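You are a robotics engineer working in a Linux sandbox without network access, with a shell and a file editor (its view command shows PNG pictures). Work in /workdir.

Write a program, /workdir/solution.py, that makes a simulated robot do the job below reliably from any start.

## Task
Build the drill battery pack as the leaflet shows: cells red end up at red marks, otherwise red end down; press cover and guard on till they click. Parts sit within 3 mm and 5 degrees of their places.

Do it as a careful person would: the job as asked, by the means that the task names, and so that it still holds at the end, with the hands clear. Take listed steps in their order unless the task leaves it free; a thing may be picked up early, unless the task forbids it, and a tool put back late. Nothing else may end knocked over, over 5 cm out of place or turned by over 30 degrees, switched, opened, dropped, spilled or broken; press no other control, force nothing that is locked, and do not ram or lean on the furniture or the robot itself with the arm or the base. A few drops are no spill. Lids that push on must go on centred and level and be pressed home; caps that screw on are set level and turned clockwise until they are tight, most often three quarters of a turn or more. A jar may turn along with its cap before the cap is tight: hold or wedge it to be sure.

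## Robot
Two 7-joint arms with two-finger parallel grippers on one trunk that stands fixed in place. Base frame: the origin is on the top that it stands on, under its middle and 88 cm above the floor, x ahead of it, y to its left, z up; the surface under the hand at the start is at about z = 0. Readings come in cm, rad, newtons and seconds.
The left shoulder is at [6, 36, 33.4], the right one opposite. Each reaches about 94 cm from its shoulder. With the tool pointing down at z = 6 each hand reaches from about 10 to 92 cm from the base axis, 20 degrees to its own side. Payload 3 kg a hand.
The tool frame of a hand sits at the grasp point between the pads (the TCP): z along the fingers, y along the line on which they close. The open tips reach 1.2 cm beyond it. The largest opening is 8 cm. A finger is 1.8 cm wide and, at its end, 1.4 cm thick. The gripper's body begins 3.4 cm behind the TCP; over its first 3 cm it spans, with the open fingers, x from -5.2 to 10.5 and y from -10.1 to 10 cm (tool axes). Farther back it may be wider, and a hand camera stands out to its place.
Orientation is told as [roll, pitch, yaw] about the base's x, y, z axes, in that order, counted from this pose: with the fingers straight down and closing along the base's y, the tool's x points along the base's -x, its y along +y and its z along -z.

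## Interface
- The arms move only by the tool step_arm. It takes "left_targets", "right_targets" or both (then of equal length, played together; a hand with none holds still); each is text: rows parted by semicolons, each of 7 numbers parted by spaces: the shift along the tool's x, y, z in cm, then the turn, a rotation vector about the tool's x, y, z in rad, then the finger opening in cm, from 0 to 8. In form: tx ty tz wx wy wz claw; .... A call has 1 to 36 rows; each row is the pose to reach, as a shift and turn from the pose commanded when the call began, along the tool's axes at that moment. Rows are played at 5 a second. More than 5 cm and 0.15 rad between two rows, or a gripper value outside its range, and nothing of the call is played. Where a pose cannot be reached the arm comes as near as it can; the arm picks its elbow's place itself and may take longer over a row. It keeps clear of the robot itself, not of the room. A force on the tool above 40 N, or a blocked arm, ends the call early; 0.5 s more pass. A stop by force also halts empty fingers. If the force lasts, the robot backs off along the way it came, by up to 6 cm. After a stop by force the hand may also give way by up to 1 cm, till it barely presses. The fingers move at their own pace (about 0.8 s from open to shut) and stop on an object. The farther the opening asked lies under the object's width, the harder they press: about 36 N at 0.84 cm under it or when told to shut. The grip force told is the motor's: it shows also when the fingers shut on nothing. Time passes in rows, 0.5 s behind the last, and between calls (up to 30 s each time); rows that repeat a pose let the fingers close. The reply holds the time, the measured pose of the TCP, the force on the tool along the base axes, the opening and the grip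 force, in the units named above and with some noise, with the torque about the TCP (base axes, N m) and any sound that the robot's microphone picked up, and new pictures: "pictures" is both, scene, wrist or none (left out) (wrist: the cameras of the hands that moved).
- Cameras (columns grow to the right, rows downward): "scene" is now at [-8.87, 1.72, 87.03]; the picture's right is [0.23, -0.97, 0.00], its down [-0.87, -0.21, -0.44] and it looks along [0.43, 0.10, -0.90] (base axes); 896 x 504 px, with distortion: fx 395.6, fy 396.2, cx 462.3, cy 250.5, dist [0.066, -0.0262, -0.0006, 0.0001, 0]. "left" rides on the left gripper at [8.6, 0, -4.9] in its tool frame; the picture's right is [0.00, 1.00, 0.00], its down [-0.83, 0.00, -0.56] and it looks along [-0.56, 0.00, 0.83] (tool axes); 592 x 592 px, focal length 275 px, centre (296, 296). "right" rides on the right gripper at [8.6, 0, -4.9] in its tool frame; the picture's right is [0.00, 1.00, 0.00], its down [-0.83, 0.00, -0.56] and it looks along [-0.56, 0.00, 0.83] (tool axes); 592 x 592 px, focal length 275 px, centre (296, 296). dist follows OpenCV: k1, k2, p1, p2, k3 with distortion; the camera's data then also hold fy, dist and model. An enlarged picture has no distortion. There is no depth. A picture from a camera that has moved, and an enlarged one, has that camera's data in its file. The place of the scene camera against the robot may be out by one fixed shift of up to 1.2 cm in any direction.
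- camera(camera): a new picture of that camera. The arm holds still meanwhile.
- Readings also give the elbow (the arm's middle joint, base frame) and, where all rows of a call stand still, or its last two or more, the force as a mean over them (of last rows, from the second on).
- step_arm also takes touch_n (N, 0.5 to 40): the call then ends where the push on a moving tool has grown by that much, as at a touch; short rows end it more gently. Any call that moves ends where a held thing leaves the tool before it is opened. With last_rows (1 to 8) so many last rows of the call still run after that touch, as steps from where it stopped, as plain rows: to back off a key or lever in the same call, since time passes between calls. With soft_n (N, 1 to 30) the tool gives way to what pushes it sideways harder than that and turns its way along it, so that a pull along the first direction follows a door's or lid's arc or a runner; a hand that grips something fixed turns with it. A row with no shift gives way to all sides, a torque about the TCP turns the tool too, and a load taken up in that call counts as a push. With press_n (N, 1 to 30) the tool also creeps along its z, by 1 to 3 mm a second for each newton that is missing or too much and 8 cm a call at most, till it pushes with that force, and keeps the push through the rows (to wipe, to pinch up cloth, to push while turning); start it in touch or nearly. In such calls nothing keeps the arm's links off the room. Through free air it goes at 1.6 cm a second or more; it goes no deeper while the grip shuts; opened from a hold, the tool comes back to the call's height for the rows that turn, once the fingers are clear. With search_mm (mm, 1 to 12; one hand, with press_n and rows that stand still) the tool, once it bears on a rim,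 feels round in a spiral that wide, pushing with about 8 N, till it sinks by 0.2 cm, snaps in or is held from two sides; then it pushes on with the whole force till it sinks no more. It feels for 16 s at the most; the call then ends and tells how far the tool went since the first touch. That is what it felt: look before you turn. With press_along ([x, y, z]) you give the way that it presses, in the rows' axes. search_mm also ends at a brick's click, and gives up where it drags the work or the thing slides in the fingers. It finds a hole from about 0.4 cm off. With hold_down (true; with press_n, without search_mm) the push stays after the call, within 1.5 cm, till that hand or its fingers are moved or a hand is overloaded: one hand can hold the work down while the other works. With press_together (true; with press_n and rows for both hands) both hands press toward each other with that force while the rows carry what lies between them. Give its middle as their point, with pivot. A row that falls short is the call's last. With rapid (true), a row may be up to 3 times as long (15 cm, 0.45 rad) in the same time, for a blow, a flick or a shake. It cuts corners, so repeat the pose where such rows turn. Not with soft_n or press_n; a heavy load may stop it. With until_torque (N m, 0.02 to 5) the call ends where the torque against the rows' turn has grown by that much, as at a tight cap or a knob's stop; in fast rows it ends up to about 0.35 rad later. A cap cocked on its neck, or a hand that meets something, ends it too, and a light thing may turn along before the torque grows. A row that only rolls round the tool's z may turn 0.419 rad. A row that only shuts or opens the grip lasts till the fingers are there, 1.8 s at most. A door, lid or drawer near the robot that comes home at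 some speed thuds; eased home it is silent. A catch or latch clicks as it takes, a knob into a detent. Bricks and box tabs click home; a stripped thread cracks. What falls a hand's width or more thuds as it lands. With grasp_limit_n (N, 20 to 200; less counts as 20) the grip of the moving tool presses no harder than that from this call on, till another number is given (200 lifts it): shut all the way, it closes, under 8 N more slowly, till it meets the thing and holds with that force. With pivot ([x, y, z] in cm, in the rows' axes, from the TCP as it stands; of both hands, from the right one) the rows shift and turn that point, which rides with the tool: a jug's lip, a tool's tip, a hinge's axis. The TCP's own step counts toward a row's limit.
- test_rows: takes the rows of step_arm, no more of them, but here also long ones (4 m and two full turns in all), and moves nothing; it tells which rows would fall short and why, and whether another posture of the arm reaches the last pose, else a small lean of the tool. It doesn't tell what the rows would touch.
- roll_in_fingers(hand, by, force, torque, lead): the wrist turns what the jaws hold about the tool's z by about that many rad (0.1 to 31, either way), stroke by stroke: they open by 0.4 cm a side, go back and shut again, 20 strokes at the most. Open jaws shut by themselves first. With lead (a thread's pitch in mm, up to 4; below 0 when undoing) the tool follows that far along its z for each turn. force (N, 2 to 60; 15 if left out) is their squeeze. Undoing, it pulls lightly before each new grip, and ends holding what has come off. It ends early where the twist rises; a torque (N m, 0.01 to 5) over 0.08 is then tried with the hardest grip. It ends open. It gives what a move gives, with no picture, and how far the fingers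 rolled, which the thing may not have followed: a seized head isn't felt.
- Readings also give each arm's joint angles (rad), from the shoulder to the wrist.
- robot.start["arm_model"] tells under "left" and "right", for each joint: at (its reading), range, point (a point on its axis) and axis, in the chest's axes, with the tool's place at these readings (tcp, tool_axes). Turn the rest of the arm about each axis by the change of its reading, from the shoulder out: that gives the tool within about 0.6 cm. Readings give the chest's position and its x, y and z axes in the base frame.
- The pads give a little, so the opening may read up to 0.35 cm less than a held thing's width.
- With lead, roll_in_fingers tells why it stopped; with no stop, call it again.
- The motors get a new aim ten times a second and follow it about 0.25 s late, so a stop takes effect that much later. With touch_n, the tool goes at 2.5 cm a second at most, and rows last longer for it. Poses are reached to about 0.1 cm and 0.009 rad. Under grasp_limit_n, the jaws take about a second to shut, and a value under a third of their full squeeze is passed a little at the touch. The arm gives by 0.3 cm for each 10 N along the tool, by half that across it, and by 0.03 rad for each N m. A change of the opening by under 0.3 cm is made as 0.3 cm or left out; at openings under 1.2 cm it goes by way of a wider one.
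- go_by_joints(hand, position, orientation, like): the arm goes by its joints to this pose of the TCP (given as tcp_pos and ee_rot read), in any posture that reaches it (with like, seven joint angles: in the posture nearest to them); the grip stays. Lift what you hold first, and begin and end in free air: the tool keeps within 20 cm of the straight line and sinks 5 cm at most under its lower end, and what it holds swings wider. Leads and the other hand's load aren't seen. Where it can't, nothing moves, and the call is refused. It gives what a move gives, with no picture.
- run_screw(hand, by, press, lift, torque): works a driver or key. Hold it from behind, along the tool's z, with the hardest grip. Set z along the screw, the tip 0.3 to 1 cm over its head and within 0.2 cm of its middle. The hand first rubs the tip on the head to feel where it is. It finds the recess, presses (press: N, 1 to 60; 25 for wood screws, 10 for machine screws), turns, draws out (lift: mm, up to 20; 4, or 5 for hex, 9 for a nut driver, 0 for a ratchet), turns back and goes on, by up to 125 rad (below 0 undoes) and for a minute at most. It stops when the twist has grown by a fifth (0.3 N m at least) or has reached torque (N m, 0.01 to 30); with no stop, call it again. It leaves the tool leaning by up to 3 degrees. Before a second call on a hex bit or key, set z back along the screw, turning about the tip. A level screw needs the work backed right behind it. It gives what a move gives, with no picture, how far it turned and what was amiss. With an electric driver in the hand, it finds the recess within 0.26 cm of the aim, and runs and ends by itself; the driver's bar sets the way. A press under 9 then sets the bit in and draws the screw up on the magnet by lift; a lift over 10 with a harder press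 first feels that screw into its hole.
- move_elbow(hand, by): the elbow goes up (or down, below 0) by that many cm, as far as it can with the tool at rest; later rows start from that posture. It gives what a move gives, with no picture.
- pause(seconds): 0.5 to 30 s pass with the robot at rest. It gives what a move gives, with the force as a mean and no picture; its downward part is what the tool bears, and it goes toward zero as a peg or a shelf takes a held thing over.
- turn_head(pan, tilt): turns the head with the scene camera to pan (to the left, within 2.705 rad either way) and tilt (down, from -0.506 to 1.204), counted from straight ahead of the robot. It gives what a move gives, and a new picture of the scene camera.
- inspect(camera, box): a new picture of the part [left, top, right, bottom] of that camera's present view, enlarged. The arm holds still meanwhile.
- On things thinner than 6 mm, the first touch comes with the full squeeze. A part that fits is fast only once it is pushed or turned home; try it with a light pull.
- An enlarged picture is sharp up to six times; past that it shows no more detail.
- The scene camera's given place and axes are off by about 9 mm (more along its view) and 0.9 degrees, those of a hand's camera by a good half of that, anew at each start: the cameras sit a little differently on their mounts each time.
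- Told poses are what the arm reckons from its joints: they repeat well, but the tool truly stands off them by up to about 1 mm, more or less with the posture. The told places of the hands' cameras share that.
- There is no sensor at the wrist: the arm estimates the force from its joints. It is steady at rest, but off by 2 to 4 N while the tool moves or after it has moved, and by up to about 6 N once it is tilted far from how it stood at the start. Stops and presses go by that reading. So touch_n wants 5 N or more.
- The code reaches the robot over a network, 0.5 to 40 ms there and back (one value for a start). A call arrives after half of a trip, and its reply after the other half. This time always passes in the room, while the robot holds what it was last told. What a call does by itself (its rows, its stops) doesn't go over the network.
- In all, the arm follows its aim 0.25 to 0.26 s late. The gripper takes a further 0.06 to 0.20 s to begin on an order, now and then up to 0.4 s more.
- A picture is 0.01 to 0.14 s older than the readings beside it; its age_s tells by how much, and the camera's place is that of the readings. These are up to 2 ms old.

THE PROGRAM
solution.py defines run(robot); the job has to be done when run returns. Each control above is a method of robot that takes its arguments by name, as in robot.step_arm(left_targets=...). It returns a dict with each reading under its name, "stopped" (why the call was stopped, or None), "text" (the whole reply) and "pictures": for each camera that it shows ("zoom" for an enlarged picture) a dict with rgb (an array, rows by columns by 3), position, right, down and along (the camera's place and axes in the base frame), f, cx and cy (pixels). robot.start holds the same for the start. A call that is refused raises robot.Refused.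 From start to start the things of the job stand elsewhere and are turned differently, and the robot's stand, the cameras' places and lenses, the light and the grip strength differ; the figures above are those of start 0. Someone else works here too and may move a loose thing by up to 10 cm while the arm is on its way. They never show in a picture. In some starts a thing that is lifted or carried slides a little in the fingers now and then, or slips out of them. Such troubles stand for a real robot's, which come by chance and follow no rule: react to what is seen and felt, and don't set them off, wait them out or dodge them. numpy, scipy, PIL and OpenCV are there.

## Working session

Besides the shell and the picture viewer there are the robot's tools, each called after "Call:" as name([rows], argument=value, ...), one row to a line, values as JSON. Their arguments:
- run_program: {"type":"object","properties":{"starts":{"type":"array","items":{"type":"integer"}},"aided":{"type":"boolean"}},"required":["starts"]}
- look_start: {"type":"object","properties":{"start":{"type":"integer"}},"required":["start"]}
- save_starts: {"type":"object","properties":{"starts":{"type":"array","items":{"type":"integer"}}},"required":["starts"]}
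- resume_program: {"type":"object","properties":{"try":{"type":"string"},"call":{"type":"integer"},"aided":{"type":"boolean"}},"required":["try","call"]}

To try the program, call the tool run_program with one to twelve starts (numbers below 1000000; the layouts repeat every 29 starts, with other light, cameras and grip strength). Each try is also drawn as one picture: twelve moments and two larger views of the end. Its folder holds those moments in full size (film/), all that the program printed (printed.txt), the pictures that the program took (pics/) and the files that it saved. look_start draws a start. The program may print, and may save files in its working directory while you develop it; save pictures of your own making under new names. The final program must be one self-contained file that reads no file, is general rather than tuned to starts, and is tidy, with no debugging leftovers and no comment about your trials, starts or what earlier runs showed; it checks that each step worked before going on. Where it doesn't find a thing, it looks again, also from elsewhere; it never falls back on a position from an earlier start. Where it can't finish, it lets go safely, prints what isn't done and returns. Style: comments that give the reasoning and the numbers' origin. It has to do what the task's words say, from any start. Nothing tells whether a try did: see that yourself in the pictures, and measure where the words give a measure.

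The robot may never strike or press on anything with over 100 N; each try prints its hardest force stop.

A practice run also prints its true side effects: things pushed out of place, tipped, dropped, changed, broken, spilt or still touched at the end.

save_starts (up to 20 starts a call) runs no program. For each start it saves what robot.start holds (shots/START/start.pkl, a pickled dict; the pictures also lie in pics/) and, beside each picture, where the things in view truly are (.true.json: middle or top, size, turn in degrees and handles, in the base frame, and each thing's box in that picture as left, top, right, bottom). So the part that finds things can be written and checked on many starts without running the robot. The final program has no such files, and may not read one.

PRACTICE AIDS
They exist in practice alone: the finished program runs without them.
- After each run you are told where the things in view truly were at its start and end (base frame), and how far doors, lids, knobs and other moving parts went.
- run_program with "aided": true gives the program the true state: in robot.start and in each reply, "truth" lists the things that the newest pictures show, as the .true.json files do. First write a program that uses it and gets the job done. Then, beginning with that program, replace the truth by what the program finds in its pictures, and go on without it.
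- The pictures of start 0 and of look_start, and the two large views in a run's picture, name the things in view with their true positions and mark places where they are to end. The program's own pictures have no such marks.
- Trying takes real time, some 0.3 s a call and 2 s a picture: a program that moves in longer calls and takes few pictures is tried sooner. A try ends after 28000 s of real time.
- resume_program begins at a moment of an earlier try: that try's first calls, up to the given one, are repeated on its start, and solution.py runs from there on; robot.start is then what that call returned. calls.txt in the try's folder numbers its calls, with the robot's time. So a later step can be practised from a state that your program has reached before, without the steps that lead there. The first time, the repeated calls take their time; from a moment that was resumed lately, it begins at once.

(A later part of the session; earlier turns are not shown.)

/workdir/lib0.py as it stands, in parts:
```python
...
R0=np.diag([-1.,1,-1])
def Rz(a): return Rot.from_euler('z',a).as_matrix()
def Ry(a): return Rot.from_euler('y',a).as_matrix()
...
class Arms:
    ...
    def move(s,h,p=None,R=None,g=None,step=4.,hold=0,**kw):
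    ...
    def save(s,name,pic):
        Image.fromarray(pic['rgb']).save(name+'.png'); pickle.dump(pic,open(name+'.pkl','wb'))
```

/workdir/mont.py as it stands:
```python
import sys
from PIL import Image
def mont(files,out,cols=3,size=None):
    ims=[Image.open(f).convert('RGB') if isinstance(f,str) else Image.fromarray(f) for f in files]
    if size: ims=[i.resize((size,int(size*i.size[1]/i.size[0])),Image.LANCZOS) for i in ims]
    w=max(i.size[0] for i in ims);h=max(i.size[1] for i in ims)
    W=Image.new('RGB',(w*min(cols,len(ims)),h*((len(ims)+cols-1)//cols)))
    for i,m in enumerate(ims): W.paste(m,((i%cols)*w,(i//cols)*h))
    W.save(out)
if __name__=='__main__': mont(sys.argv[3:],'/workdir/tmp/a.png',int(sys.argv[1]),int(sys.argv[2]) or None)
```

View /workdir/tmp/a.png

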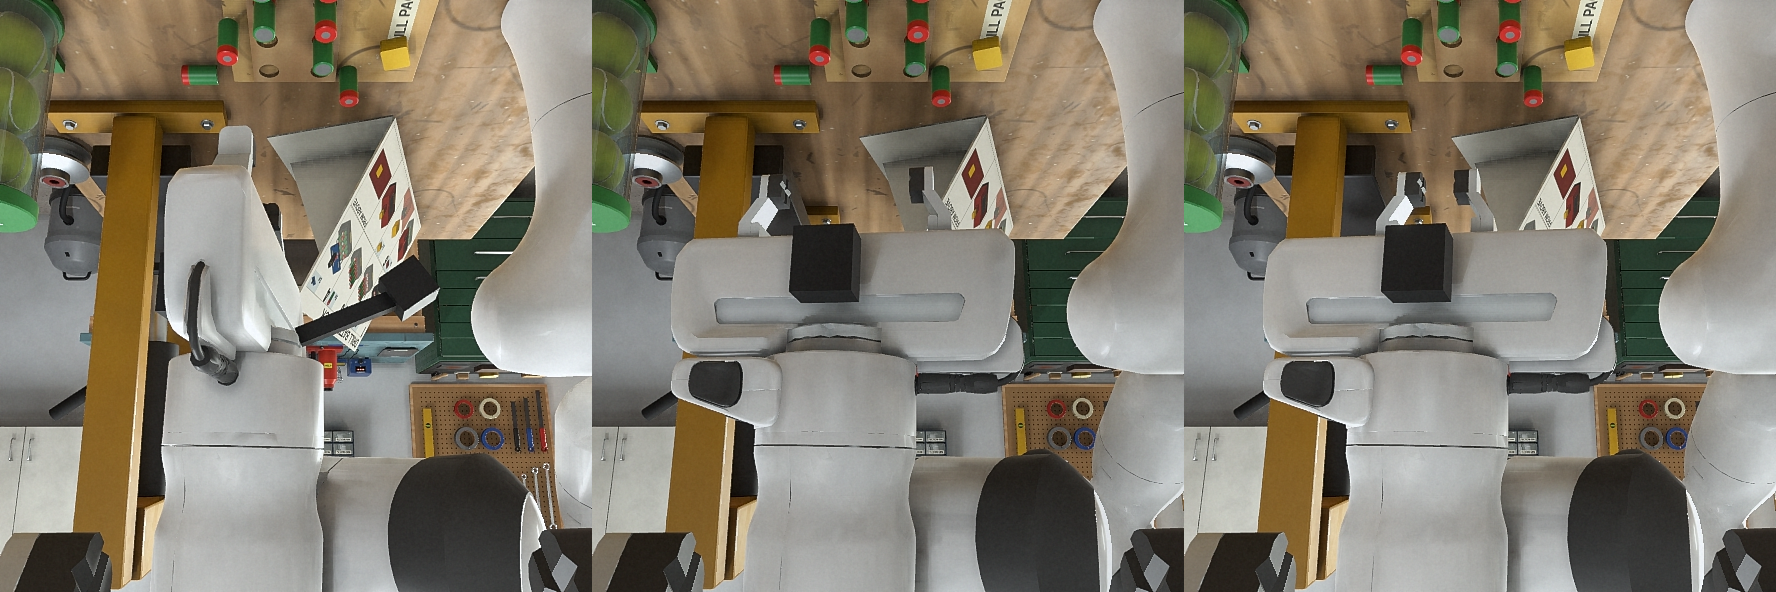

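```bash
cd /workdir && cat lib0.py > solution.py; cat >> solution.py <<'EOF'
def run(robot):
    A=Arms(robot)
    for g in (8,2.2):
        A.move('right',g=g,hold=5)
        A.save('f%d'%g,robot.inspect(camera='right',box=[80,340,280,540] if g==8 else [196,340,396,540])['pictures']['zoom'])
    A.move('right',[40,-20,35],g=8)
    # contact shape: lower the tilted hand onto a bare bit of bench
    for R,p in [(R0,[22,-28,8]),(Ry(-.6)@R0,[30,-30,12]),(Ry(-.9)@Rz(np.pi)@R0,None),(Ry(-1.2)@Rz(np.pi)@R0,None)][:0]: pass
    A.move('right',[32,-30,25],R0)
    for R in [R0,Ry(-.4)@R0,Ry(-.7)@R0,R0,Ry(.7)@R0,Ry(.9)@R0,Ry(1.1)@R0]:
        A.move('right',[33,-33,14],R,g=0)
        r=A.move('right',[33,-33,-1],R,step=.5,touch_n=6)
        print(r['text'].split('right_tcp')[0][:200],r['right_tcp_pos'],r['right_ee_rot'],r['right_contact_force'],r['right_torque'],r['stopped'])
        A.move('right',[33,-33,14],R)
EOF
```

```text
(no output)
```

Call:
run_program(starts=[0])

```text
start 0: the program ran to its end; ended at 55 s after 27 calls; force stops 0; side effects: none; picture: runs/007_start0/film.png
truly, at the start (base frame, cm): pack cell middle [31.5, 50.6, 1.1], turned 177.0 degrees; pack cell middle [32.3, 39.6, 3.1], turned 90.0 degrees; pack cell middle [32.3, 34.4, 3.1], turned -90.0 degrees; pack cell middle [32.3, 29.2, 3.1], turned -90.0 degrees; pack cell middle [32.3, 24.0, 3.1], turned 90.0 degrees; pack cell middle [38.5, 44.8, 3.1], turned -90.0 degrees; pack cell middle [47.0, 39.3, 1.1], turned 91.0 degrees; pack cell middle [38.5, 34.4, 3.1], turned 90.0 degrees; pack cell middle [38.5, 29.2, 3.1], turned 90.0 degrees; pack cell middle [42.7, 17.4, 3.1], turned 23.0 degrees; link plate middle [18.1, -5.4, 3.0], turned -19.0 degrees; pack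 cover middle [39.8, -9.2, 4.5], turned -94.0 degrees; contact guard middle [41.7, 4.6, 1.7], turned 141.0 degrees; tire inflator air chuck middle [54.0, 2.0, 14.3], turned -90.0 degrees; tire inflator plug middle [69.7, 15.0, 20.0], turned -90.0 degrees; tire inflator middle [53.8, 10.0, 8.2], turned -90.0 degrees
truly, at the end (base frame, cm): pack cell middle [31.5, 50.6, 1.1], turned 177.0 degrees; pack cell middle [32.3, 39.6, 3.1], turned 90.0 degrees; pack cell middle [32.3, 34.4, 3.1], turned -90.0 degrees; pack cell middle [32.3, 29.2, 3.1], turned -90.0 degrees; pack cell middle [32.3, 24.0, 3.1], turned 90.0 degrees; pack cell middle [38.5, 44.8, 3.1], turned -90.0 degrees; pack cell middle [47.0, 39.3, 1.1], turned 91.0 degrees; pack cell middle [38.5, 34.4, 3.1], turned 90.0 degrees; pack cell middle [38.5, 29.2, 3.1], turned 90.0 degrees; pack cell middle [42.7, 17.4, 3.1], turned 23.0 degrees; link plate middle [18.1, -5.4, 3.0], turned -19.0 degrees; pack cover middle [39.8, -9.2, 4.5], turned -94.0 degrees; contact guard middle [41.7, 4.6, 1.7], turned 141.0 degrees; hydraulic press ram middle [57.0, 72.0, 26.8], slid to 0.0 (shut 0.0, open 7.0); ball pressurizer cap middle [65.0, 37.0, 22.8], turned 90.0 degrees; tennis ball middle [65.0, 37.0, 17.9], turned -170.0 degrees
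truly, parts that move: hydraulic press ram slides from 0 (shut) to 70 (open) mm: 0 at the start, 0 to 0 on the way, 0 at the end; arbor press lever turns from 0 (shut) to 110 (open) degrees: -0 at the start, -0 to -0 on the way, -0 at the end
STOP stopped in row 23 (right hand): the force on the tool changed by as much as was asked; the commanded pose now lies on the row's line, as far along as the tool got
time: 16.8
left_tcp_pos: [43.2, 52.52, 36.09]
left_ee_rot: [0.0, 0.0, 0.002]
left_contact_force: [2.0, -0.3, 0.1]
left_torque: [0.01, 0.31, 0.03]
left_opening: 8.0
left_grasp_force: 0.1
left_joint ang [33.03, -33.03, 3.58] [0.0, -0.003, 0.002] [-0.4, -0.1, 1.3] [0.16, -0.06, -0.08] stopped in row 23 (right hand): the force on the tool changed by as much as was asked; the commanded pose now lies on the row's line, as far along as the tool got
time: 19.4
left_tcp_pos: [43.2, 52.52, 36.09]
left_ee_rot: [0.0, 0.0, 0.002]
left_contact_force: [1.2, -0.5, 0.5]
left_torque: [0.03, 0.19, 0.03]
left_opening: 8.0
left_grasp_force: 0.1
left_joint ang [32.98, -32.98, 14.0] [-0.002, -0.04, 0.002] [-1.5, 1.0, 0.1] [0.08, -0.24, -0.28] None
time: 24.3
left_tcp_pos: [43.2, 52.52, 36.1]
left_ee_rot: [0.0, 0.0, 0.002]
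left_contact_force: [1.3, -0.2, 0.7]
left_torque: [-0.01, 0.21, 0.07]
left_opening: 8.0
left_grasp_force: 0.0
left_joint ang [36.89, -33.04, 24.3] [-0.002, -0.34, 0.001] [-1.1, 1.4, -0.6] [0.02, -0.04, -0.37] None
time: 26.5
left_tcp_pos: [43.2, 52.52, 36.09]
left_ee_rot: [0.0, 0.0, 0.002]
left_contact_force: [1.2, -0.2, 0.8]
left_torque: [-0.01, 0.2, 0.06]
left_opening: 8.0
left_grasp_force: 0.0
left_joint ang [36.89, -33.04, 24.3] [-0.002, -0.34, 0.001] [-1.1, 1.4, -0.5] [0.02, -0.05, -0.36] None
time: 36.0
left_tcp_pos: [43.2, 52.52, 36.09]
left_ee_rot: [0.0, 0.0, 0.002]
left_contact_force: [1.1, -0.2, 0.8]
left_torque: [0.01, 0.29, 0.07]
left_opening: 8.0
left_grasp_force: 0.0
left_joint ang [36.84, -33.0, 24.33] [0.002, 0.358, 0.004] [-1.1, -1.4, 1.1] [0.08, -0.14, 0.15] None
time: 44.8
left_tcp_pos: [43.2, 52.52, 36.1]
left_ee_rot: [0.0, 0.0, 0.002]
left_contact_force: [1.4, 0.0, 0.5]
left_torque: [0.04, 0.33, 0.13]
left_opening: 8.0
left_grasp_force: 0.1
left_joint angle [36.86, -32.99, 24.25] [-0.002, 0.566, -0.003] [-0.5, -0.4, -0.3] [0.0, -0.16, 0.06] None
time: 53.6
left_tcp_pos: [43.2, 52.52, 36.1]
left_ee_rot: [0.0, 0.0, 0.002]
left_contact_force: [1.5, 0.1, 1.0]
left_torque: [0.03, 0.28, 0.15]
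left_opening: 8.0
left_grasp_force: 0.1
left_joint angle [36.9, -32.98, 24.26] [0.005, 0.759, 0.002] [1.4, -0.7, -1.2] [-0.29, 0.07, 0.07] None
```

```bash
cd /workdir/runs/007_start0 && cat calls.txt | sed -n 5,14p; python3 /workdir/mont.py 3 0 f8.png f2.png $(ls film/*.png | sed -n 4p)
```

```text
5 6.9 s step_arm
6 8.4 s step_arm
7 11.7 s step_arm
8 16.8 s step_arm
9 17.9 s step_arm
10 18.7 s step_arm
11 19.4 s step_arm
12 20.8 s step_arm
13 21.9 s step_arm
14 24.3 s step_arm
```

View /workdir/tmp/a.png

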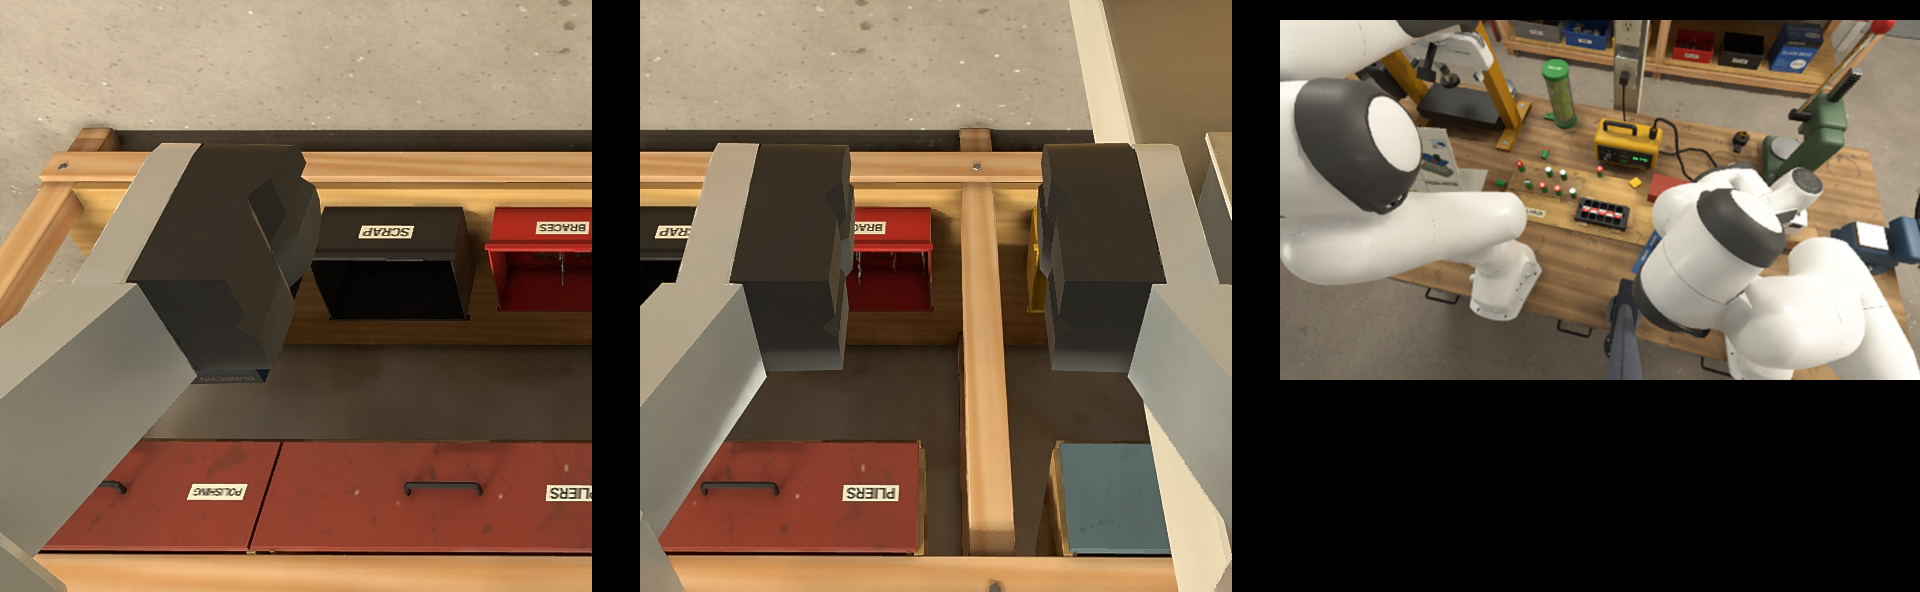

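```bash
cd /workdir && cat > ba0.py <<'EOF'
import pickle,glob,numpy as np,cv2,sys
from scipy.spatial.transform import Rotation as Rot
from scipy.optimize import least_squares
np.set_printoptions(precision=3,suppress=True,linewidth=200)
D='runs/006_start2/'
CR=np.array([[0,1,0],[-.8267,0,-.5627],[-.5627,0,.8267]]).T
def load(n): return pickle.load(open(D+n+'.pkl','rb'))
def Rc(p):
    M=np.array([p['right'],p['down'],p['along']]).T; return Rot.from_matrix(M).as_matrix()
names={'right':['case%d'%k for k in range(9)]+['plate%d'%k for k in range(5)]+['cover%d'%k for k in range(4)],'left':['lcase%d'%k for k in range(6)]+['tray%d'%k for k in range(3)]}
if __name__=='__main__':
  for h in names:
    P=[load(n) for n in names[h]]
    for n,p in zip(names[h],P):
        Rt=Rc(p)@CR.T
        print(n,Rt.T@(p['position']-p['tcp']),Rot.from_matrix(p['cmd'][1].T@Rt).as_rotvec()*1000, np.array(p['tcp'])-p['cmd'][0])
    sift=cv2.SIFT_create(3000,contrastThreshold=.008)
    F=[]
    for p in P:
        g=cv2.cvtColor(p['rgb'],cv2.COLOR_RGB2GRAY); m=np.full(g.shape,255,np.uint8); m[400:]=0
        k,d=sift.detectAndCompute(g,m); F.append((np.array([x.pt for x in k])+.25,d))
    M=[]
    def rays(p,uv,x):
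        R=Rc(p); o=p['position']+R@x[:3]; R=R@Rot.from_rotvec(x[3:6]).as_matrix()
        d=np.c_[(uv-[p['cx'],p['cy']])/p['f'],np.ones(len(uv))]@R.T
        return o,d/np.linalg.norm(d,axis=1)[:,None]
    def epi(i,j,a,b,x):
        o1,d1=rays(P[i],a,x);o2,d2=rays(P[j],b,x); n=np.cross(d1,d2); s=np.linalg.norm(n,axis=1)
        t1=np.einsum('ij,ij->i',np.cross(o2-o1,d2),n)/s**2
        return (n@(o2-o1))/s, o1+d1*t1[:,None], s
    for i in range(len(P)):
        for j in range(i):
            m=cv2.BFMatcher().knnMatch(F[i][1],F[j][1],k=2); m=[a for a,b in m if a.distance<.7*b.distance]
            if len(m)<8: continue
            a=F[i][0][[k.queryIdx for k in m]];b=F[j][0][[k.trainIdx for k in m]]
            e,X,s=epi(i,j,a,b,np.zeros(6)); ok=(abs(e)<1.5)&(abs(X[:,2]-1)<8)&(s>.1)
            if ok.sum()>5: M.append((i,j,a[ok],b[ok]))
    f=lambda x:np.concatenate([epi(*m,x)[0] for m in M])
    s=least_squares(f,np.zeros(6),loss='cauchy',f_scale=.03)
    print(h,len(s.fun),'x',s.x,'tool t',CR@s.x[:3],'deg',np.degrees(s.x[3:]),'median',np.median(abs(s.fun)))
    print([(names[h][m[0]],names[h][m[1]],len(m[2]),round(float(np.median(epi(*m,s.x)[0])),3)) for m in M if len(m[2])>40])
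    X=np.concatenate([epi(*m,s.x)[1] for m in M]); hh,e=np.histogram(X[:,2],np.arange(-1,7,.05)); print([(round(e[i]+.025,3),int(hh[i])) for i in range(len(hh)) if hh[i]>len(X)/60])
    np.save('tmp/x_%s.npy'%h,s.x)
EOF
python3 ba0.py | sed 's/np.float64//g'
```

```text
case0 [ 8.669 -0.035 -4.811] [-0.149 -0.574  4.131] [-0.005  0.01   0.016]
case1 [ 8.718 -0.045 -4.845] [ 3.95  -1.396  0.728] [ 0.08  -0.04   0.041]
case2 [ 8.719 -0.018 -4.894] [0.611 1.803 1.777] [ 0.064 -0.02  -0.004]
case3 [ 8.686  0.056 -4.827] [ 2.16   4.662 -0.182] [ 0.001 -0.047 -0.009]
case4 [ 8.654  0.093 -4.883] [ 3.765  4.149 -1.368] [0.026 0.01  0.041]
case5 [ 8.662 -0.08  -4.866] [-1.388 -1.193  3.936] [0.07  0.001 0.031]
case6 [ 8.623 -0.116 -4.881] [-3.315  1.186  4.842] [ 0.016 -0.002  0.05 ]
case7 [ 8.668 -0.031 -4.814] [ 3.735 -3.173 -1.934] [ 0.01  -0.01   0.036]
case8 [ 8.671 -0.015 -4.813] [ 0.292 -2.095 -1.872] [0.051 0.03  0.04 ]
plate0 [ 8.718 -0.009 -4.835] [-1.972  0.226  3.254] [0.036 0.11  0.036]
plate1 [ 8.695 -0.049 -4.878] [-0.349 -6.325  3.551] [0.014 0.08  0.052]
plate2 [ 8.694  0.027 -4.873] [1.268 0.863 1.241] [-0.     0.013  0.039]
plate3 [ 8.63   0.063 -4.883] [ 4.221 -1.212 -0.802] [-0.028  0.008  0.032]
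plate4 [ 8.657 -0.094 -4.867] [-1.962 -2.656  8.393] [0.018 0.024 0.009]
cover0 [ 8.73  -0.026 -4.841] [4.774 2.027 2.582] [ 0.057 -0.03  -0.014]
cover1 [ 8.711 -0.031 -4.875] [-2.711 -3.94   0.473] [0.025 0.    0.049]
cover2 [ 8.706  0.054 -4.888] [ 0.733  1.35  -2.119] [ 0.011 -0.021 -0.037]
cover3 [ 8.676 -0.113 -4.856] [ 5.242 -3.082  1.224] [0.006 0.045 0.003]
right 5706 x [-0.474 -1.103 -0.173 -0.007  0.002  0.005] tool t [ 1.009 -0.474  0.478] deg [-0.416  0.128  0.304] median 0.030332757388169658
[('case1', 'case0', 67, 0.001), ('case2', 'case1', 123, 0.007), ('case3', 'case0', 81, 0.007), ('case3', 'case1', 84, 0.005), ('case3', 'case2', 54, 0.005), ('case4', 'case0', 75, -0.016), ('case4', 'case1', 62, 0.006), ('case4', 'case3', 119, -0.004), ('case5', 'case0', 93, 0.006), ('case5', 'case1', 110, -0.028), ('case5', 'case2', 57, 0.003), ('case5', 'case3', 60, -0.007), ('case6', 'case0', 111, 0.006), ('case6', 'case1', 83, -0.026), ('case6', 'case3', 45, -0.006), ('case6', 'case4', 55, -0.023), ('case6', 'case5', 132, -0.006), ('case7', 'case0', 71, 0.004), ('case7', 'case1', 54, -0.016), ('case7', 'case3', 53, -0.007), ('case7', 'case4', 44, -0.0), ('case7', 'case5', 73, -0.013), ('case7', 'case6', 74, -0.008), ('case8', 'case0', 104, 0.012), ('case8', 'case4', 42, 0.012), ('case8', 'case6', 48, -0.001), ('case8', 'case7', 104, 0.032), ('plate0', 'case7', 50, 0.009), ('plate1', 'plate0', 42, 0.017), ('plate2', 'plate0', 66, 0.027), ('plate2', 'plate1', 78, 0.01), ('plate3', 'plate2', 87, 0.039), ('plate4', 'case0', 44, -0.002), ('plate4', 'case1', 41, 0.03), ('plate4', 'case3', 41, 0.02), ('plate4', 'plate0', 77, 0.009), ('plate4', 'plate1', 65, -0.018), ('plate4', 'plate2', 46, 0.002), ('cover0', 'case0', 41, -0.014), ('cover0', 'case4', 44, -0.002), ('cover0',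 'case8', 49, -0.022), ('cover0', 'plate0', 108, -0.012), ('cover0', 'plate2', 48, 0.005), ('cover0', 'plate4', 57, -0.006), ('cover1', 'plate4', 44, -0.015), ('cover1', 'cover0', 57, 0.021), ('cover2', 'plate2', 54, 0.002), ('cover2', 'plate3', 48, -0.036), ('cover2', 'cover0', 73, 0.002), ('cover2', 'cover1', 89, -0.011), ('cover3', 'case4', 42, -0.014), ('cover3', 'plate0', 59, -0.001), ('cover3', 'plate4', 66, 0.009), ('cover3', 'cover0', 94, 0.023), ('cover3', 'cover1', 102, 0.026), ('cover3', 'cover2', 59, 0.018)]
[((-0.175), 102), ((-0.125), 126), ((-0.075), 235), ((-0.025), 349), ((0.025), 230), ((0.075), 170), ((0.125), 117), ((0.725), 104), ((0.775), 161), ((0.825), 334), ((0.875), 746), ((0.925), 503), ((0.975), 217), ((1.025), 133), ((3.275), 120)]
lcase0 [ 8.575  0.016 -5.007] [ 2.295 -0.324  3.738] [-0.005 -0.02   0.016]
lcase1 [ 8.508  0.007 -4.995] [-0.301 -2.118 -2.947] [-0.01  -0.02  -0.019]
lcase2 [ 8.591  0.08  -5.009] [1.542 0.943 1.459] [ 0.001 -0.043  0.021]
lcase3 [ 8.635  0.088 -5.011] [ 1.456 -2.678  4.018] [ 0.036 -0.08  -0.029]
lcase4 [ 8.528 -0.077 -4.997] [ 0.972  0.946 -1.835] [ 0.01  -0.021  0.031]
lcase5 [ 8.59  -0.013 -4.999] [ 2.083 -0.674  2.627] [0.12  0.02  0.026]
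tray0 [ 8.564 -0.029 -5.036] [3.678 0.226 1.171] [-0.092 -0.04  -0.004]
tray1 [ 8.591  0.079 -4.977] [-2.656 -0.505 -0.202] [ 0.013 -0.004  0.001]
tray2 [ 8.581  0.07  -4.995] [  35.152   31.025 -124.942] [ 0.147 -0.585  0.081]
left 1764 x [-0.002  0.549 -0.687 -0.008 -0.007 -0.001] tool t [-0.067 -0.002 -0.877] deg [-0.431 -0.427 -0.053] median 0.03213139913818488
[('lcase1', 'lcase0', 84, 0.037), ('lcase2', 'lcase0', 95, 0.036), ('lcase2', 'lcase1', 88, -0.0), ('lcase3', 'lcase0', 85, 0.004), ('lcase3', 'lcase1', 43, -0.023), ('lcase3', 'lcase2', 100, -0.013), ('lcase4', 'lcase0', 88, 0.029), ('lcase4', 'lcase1', 116, 0.011), ('lcase4', 'lcase2', 67, 0.007), ('lcase5', 'lcase0', 101, -0.008), ('lcase5', 'lcase1', 64, 0.029), ('lcase5', 'lcase2', 69, 0.023), ('lcase5', 'lcase3', 61, 0.006), ('lcase5', 'lcase4', 69, 0.013), ('tray0', 'lcase0', 48, 0.02), ('tray0', 'lcase5', 57, 0.02), ('tray1', 'tray0', 84, -0.022), ('tray2', 'tray0', 69, 0.003), ('tray2', 'tray1', 52, -0.011)]
[((0.075), 48), ((0.125), 49), ((0.175), 89), ((0.225), 48), ((0.275), 35), ((0.325), 30), ((0.875), 37), ((0.925), 52), ((0.975), 121), ((1.025), 173), ((1.075), 153), ((1.125), 59), ((1.175), 45), ((1.325), 31)]
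```

```bash
cd /workdir
cat > geo0.py <<'EOF'
from ba0 import *
from mont import mont
from scipy.ndimage import map_coordinates
class View:
    def __init__(s,p,x):
        R=Rc(p); s.o=p['position']+R@x[:3]; s.R=R@Rot.from_rotvec(x[3:6]).as_matrix(); s.f=p['f']; s.c=np.array([p['cx'],p['cy']])-.5; s.rgb=p['rgb']; s.im=p['rgb'].astype(np.float32)
    def px(s,X):
        Y=(np.asarray(X)-s.o)@s.R; return Y[...,:2]/Y[...,2:]*s.f+s.c
    def ray(s,uv):
        uv=np.asarray(uv,float); return np.concatenate([(uv-s.c)/s.f,np.ones(uv.shape[:-1]+(1,))],-1)@s.R.T
    def at(s,uv,z):
        d=s.ray(uv); return s.o+d*((z-s.o[2])/d[...,2:])
    def sample(s,uv): return cv2.remap(s.im,uv[...,0].astype(np.float32),uv[...,1].astype(np.float32),cv2.INTER_LINEAR)
xr=np.load('tmp/x_right.npy'); xl=np.load('tmp/x_left.npy')
def rrect(a,b,r,n=10,m=4):
    P=[];T=[]
    for k in range(4):
        c,s=np.cos(k*np.pi/2),np.sin(k*np.pi/2); A,B=(a,b) if k%2==0 else (b,a); M=np.array([[c,-s],[s,c]])
        for t in np.linspace(-1,1,n+2)[1:-1]: P.append(M@[A,t*(B-r)]); T.append(M@[0,1])
        for t in np.linspace(0,np.pi/2,m+2)[1:-1]: P.append(M@[A-r+r*np.cos(t),B-r+r*np.sin(t)]); T.append(M@[-np.sin(t),np.cos(t)])
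    return np.array(P),np.array(T)
def lift(PT,off,z): P,T=PT; return np.c_[P+off,np.full(len(P),z)],np.c_[T,np.zeros(len(P))]
def place(L,x,y,yaw):
    R=Rot.from_euler('z',yaw).as_matrix(); P=np.concatenate([l[0] for l in L]);T=np.concatenate([l[1] for l in L]); return P@R.T+[x,y,0],T@R.T
def fit(views,model,x,widths=(10,6,3,2),gam=1.,show=None,minr=4):
    x=np.array(x,float)
    for w in widths:
        obs=[]
        for v in views:
            P,T=model(x,v); u=v.px(P); t=v.px(P+T*.01)-u; t/=np.linalg.norm(t,axis=1)[:,None]; n=t[:,::-1]*[1,-1]
            s=np.arange(-w-1,w+1.01,.5); pr=sum(v.sample(u[:,None]+n[:,None]*s[:,None]+t[:,None]*k) for k in(-2,-1,0,1,2))/5
            pr=255*(pr/255)**gam
            g=np.linalg.norm(pr[:,4:]-pr[:,:-4],axis=2); s=s[2:-2]
            i=np.clip(g.argmax(1),1,len(s)-2); a=np.arange(len(i)); g0,g1,g2=g[a,i-1],g[a,i],g[a,i+1]
            d=s[i]+.25*(g0-g2)/np.minimum(g0-2*g1+g2,-1e-6); ok=(g1>minr)&(g1>=g0)&(g1>=g2)&(u.min(1)>5)&(u.max(1)<586)
            obs.append((ok,n,(u*n).sum(1)+d))
        f=lambda x:np.concatenate([((v.px(model(x,v)[0])*n).sum(1)-c)[ok] for v,(ok,n,c) in zip(views,obs)])
        s=least_squares(f,x,loss='cauchy',f_scale=max(.5,w/5)); x=s.x
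    print('fit',x,'n',len(s.fun),'med',np.median(abs(s.fun)))
    if show is not None:
        for v,im in zip(views,show):
            for u in v.px(model(x,v)[0]): cv2.circle(im,tuple(np.int32(np.round(u*16))),10,(0,255,255),-1,cv2.LINE_AA,4)
    return x
def rod(c,r,z0,z1,v,n=10):
    d=np.array(c)-v.o[:2]; D=np.linalg.norm(d); a=np.arctan2(d[1],d[0]); b=np.arccos(-min(r/D,1))
    P=[[c[0]+r*np.cos(a+s*b),c[1]+r*np.sin(a+s*b),z] for s in(1,-1) for z in np.linspace(z0,z1,n)]
    return np.array(P),np.tile([0,0,1.],(2*n,1))
if __name__=='__main__':
    V=[View(load('case%dz'%k),xr) for k in range(9)]; S=[(255*(v.im/255)**.6).astype(np.uint8) for v in V]
    def marks(x,v): return place([lift(rrect(x[5],x[6],0,6,0),[0,(k-2)*x[4]],x[3]) for k in range(5)],*x[:3])
    m=fit(V,marks,[27.8,13,0,3.3,2.7,.9,1.17],show=S)
    def pock(x,v): return place([lift(rrect(x[6],x[7],x[8],3,3),[s*x[5],(k-2)*x[4]],x[3]) for k in range(5) for s in(-1,1)],*x[:3])
    p=fit(V,pock,[*m[:5],2.1,1.17,1.17,.7],widths=(4,3,2),gam=.5,show=S)
    def outl(x,v): return place([lift(rrect(x[3],x[4],.4,20,0),[0,0],p[3])],*x[:3])
    fit(V,outl,[*m[:3],3.9,8.3],widths=(6,3,2),gam=.5,show=S)
    for s in(-1,1):
        fit([V[k] for k in (2,3,4,5,6,8)],lambda x,v:rod(x[:2],x[2],4.2,6.2,v),[m[0],m[1]+7.05*s,.3],widths=(8,4,2),gam=.5,show=[S[k] for k in (2,3,4,5,6,8)])
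    mont([S[k] for k in (0,2,4,5,6,8)],'tmp/a.png')
EOF
python3 geo0.py
```

```text
fit [27.707 12.937 -0.     3.29   2.638  0.863  1.14 ] n 1077 med 0.27408972856096625
fit [27.706 12.937 -0.001  3.256  2.641  2.065  1.171  1.161  0.731] n 2089 med 0.23461821657832616
fit [27.702 12.933 -0.     3.805  8.2  ] n 628 med 0.22016467978561138
fit [27.698  5.852  0.289] n 120 med 0.2198017399725245
fit [27.726 20.048  0.291] n 120 med 0.12082401957691502
```

View /workdir/tmp/a.png

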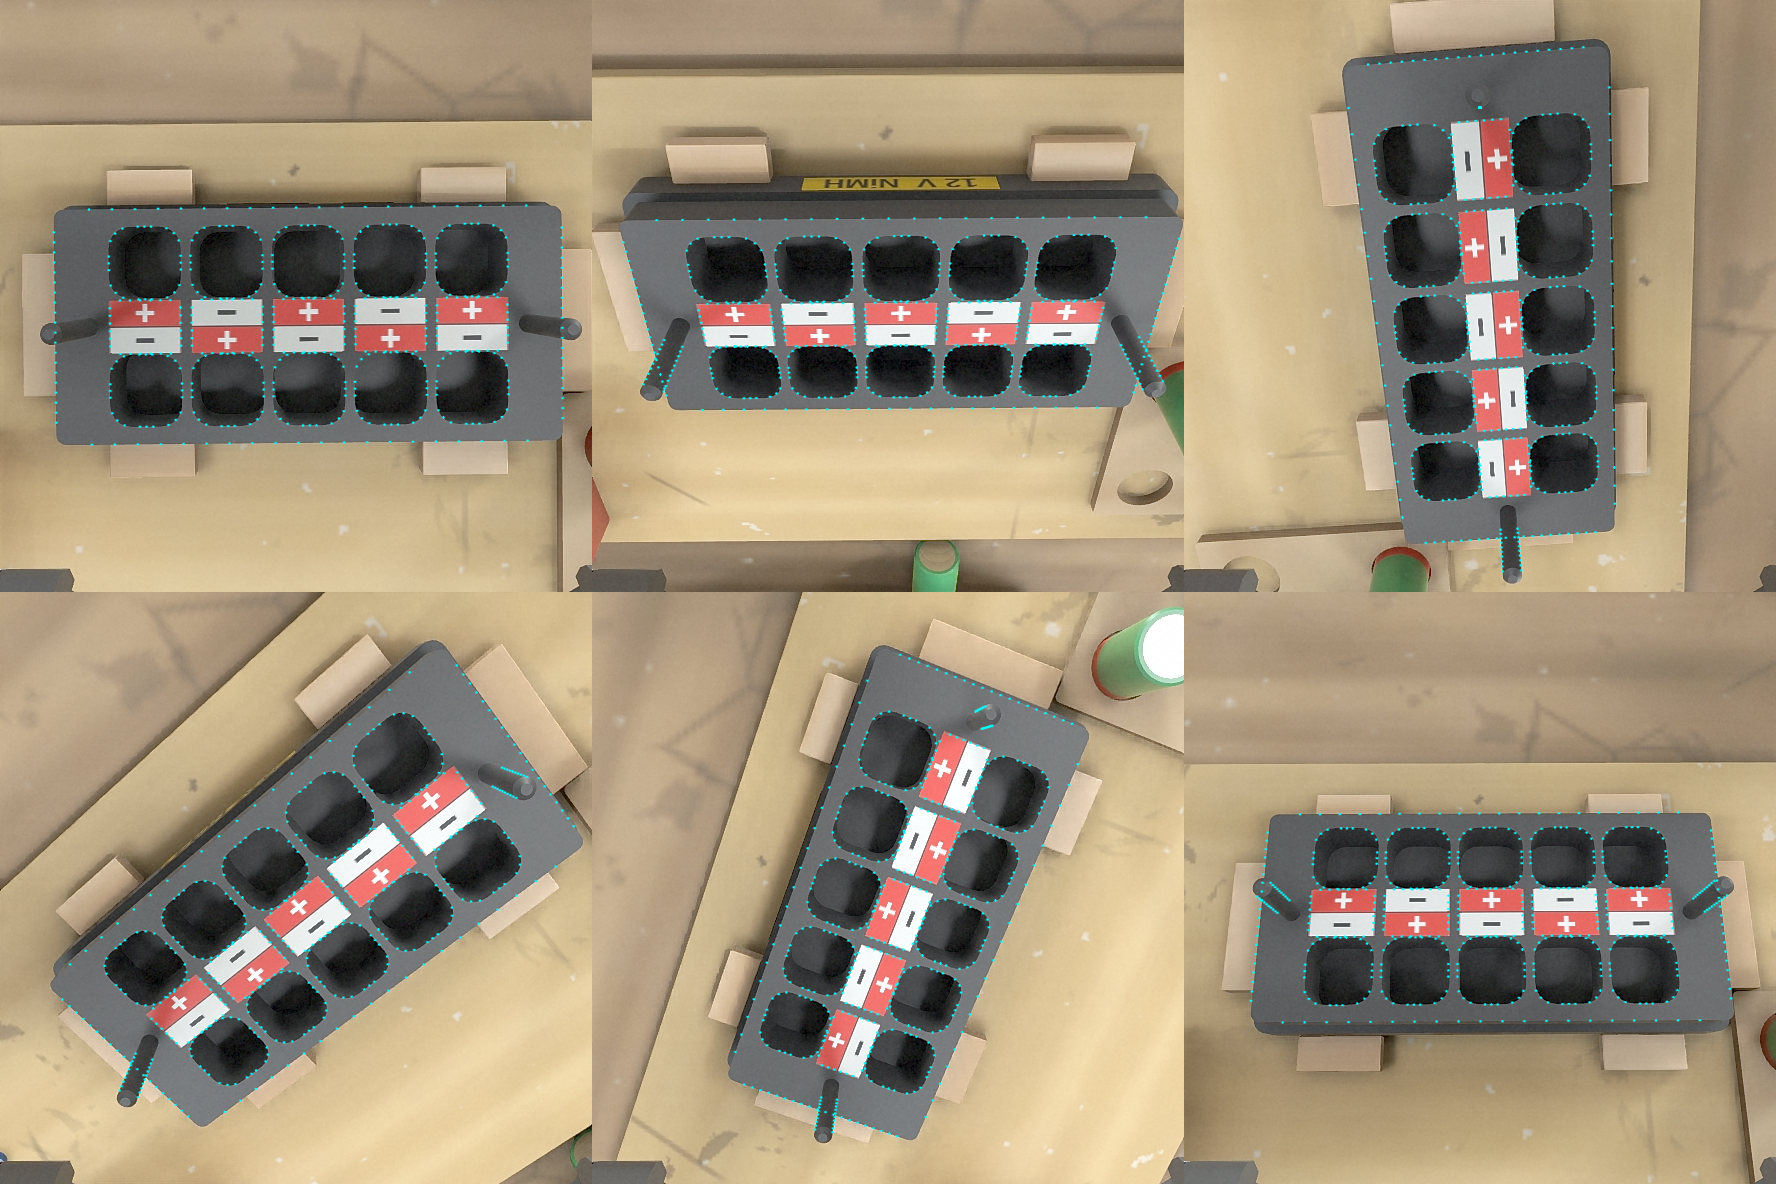

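```bash
cd /workdir && cat > geo1.py <<'EOF'
from geo0 import *
for h in names:
    P=[load(n) for n in names[h] if 'case' in n]
    A=np.concatenate([np.c_[Rc(p)@CR.T,np.eye(3)] for p in P]); b=np.concatenate([p['position']-p['tcp'] for p in P])
    x=np.linalg.lstsq(A,b,rcond=None)[0]; print(h,x,np.std(A@x-b))
def circ(r,n=24):
    t=np.arange(n)*2*np.pi/n; return r*np.c_[np.cos(t),np.sin(t)],np.c_[-np.sin(t),np.cos(t)]
V=[View(load('plate%dz'%k),xr) for k in range(5)]; S=[(255*(v.im/255)**.7).astype(np.uint8) for v in V]
ya=np.radians(-164)
p=fit(V,lambda x,v:place([lift(rrect(x[4],x[5],x[6],14,3),[0,0],x[3])],*x[:3]),[22.1,-9.15,ya,1.2,7.7,3.4,.5],show=S)
for s in(-1,1): fit(V,lambda x,v:place([lift(circ(x[2]),x[:2],p[3])],*p[:3]),[7.1*s,0,.36],widths=(5,3,2),show=S)
t=fit([V[0],V[1],V[2],V[4]],lambda x,v:place([lift(rrect(x[3],x[4],.25,6,0),x[:2],x[2])],*p[:3]),[2.7,0,5.4,1.3,1.15],widths=(8,4,2),gam=.5,show=[S[0],S[1],S[2],S[4]])
W=[View(load('cover%dz'%k),xr) for k in range(4)]; S2=[(255*(v.im/255)**.7).astype(np.uint8) for v in W]
c=fit(W,lambda x,v:place([lift(rrect(x[4],x[5],x[6],14,3),[0,0],x[3])],*x[:3]),[37.3,-9.25,-np.pi/2,5.5,8.55,4.15,.5],widths=(20,10,5,2),show=S2)
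fit(W,lambda x,v:place([lift(rrect(x[3],x[4],0,6,0),x[:2],x[2])],*c[:3]),[2.7,0,8.1,1.4,1.25],widths=(5,3,2),show=S2)
fit(W,lambda x,v:place([lift(rrect(x[3],x[4],.3,6,0),x[:2],x[2])],*c[:3]),[2.7,0,8.1,1.7,1.55],widths=(4,3,2),show=S2)
mont([S[0],S[2],S[3],S2[0],S2[2],S2[3]],'tmp/a.png')
EOF
python3 geo1.py
```

```text
right [ 8.617 -0.002 -4.906 -0.101 -0.027 -0.031] 0.011300684550736345
left [ 8.571 -0.017 -4.809  0.102  0.021  0.18 ] 0.013109495950403019
fit [22.101 -9.137 -2.858  1.175  7.707  3.407  0.431] n 337 med 0.2587093345363485
fit [-7.106  0.006  0.346] n 120 med 0.2541571813073489
fit [7.1   0.004 0.346] n 120 med 0.2612883985621153
fit [2.604 0.006 5.294 1.292 1.075] n 85 med 0.19495341781887987
fit [37.276 -9.262 -1.571  5.88   8.537  4.143  0.523] n 263 med 0.1754905847578243
fit [2.595 0.003 8.082 1.39  1.187] n 96 med 0.11896986660786979
fit [ 2.593 -0.004  8.085  1.704  1.504] n 96 med 0.19130546728420939
```

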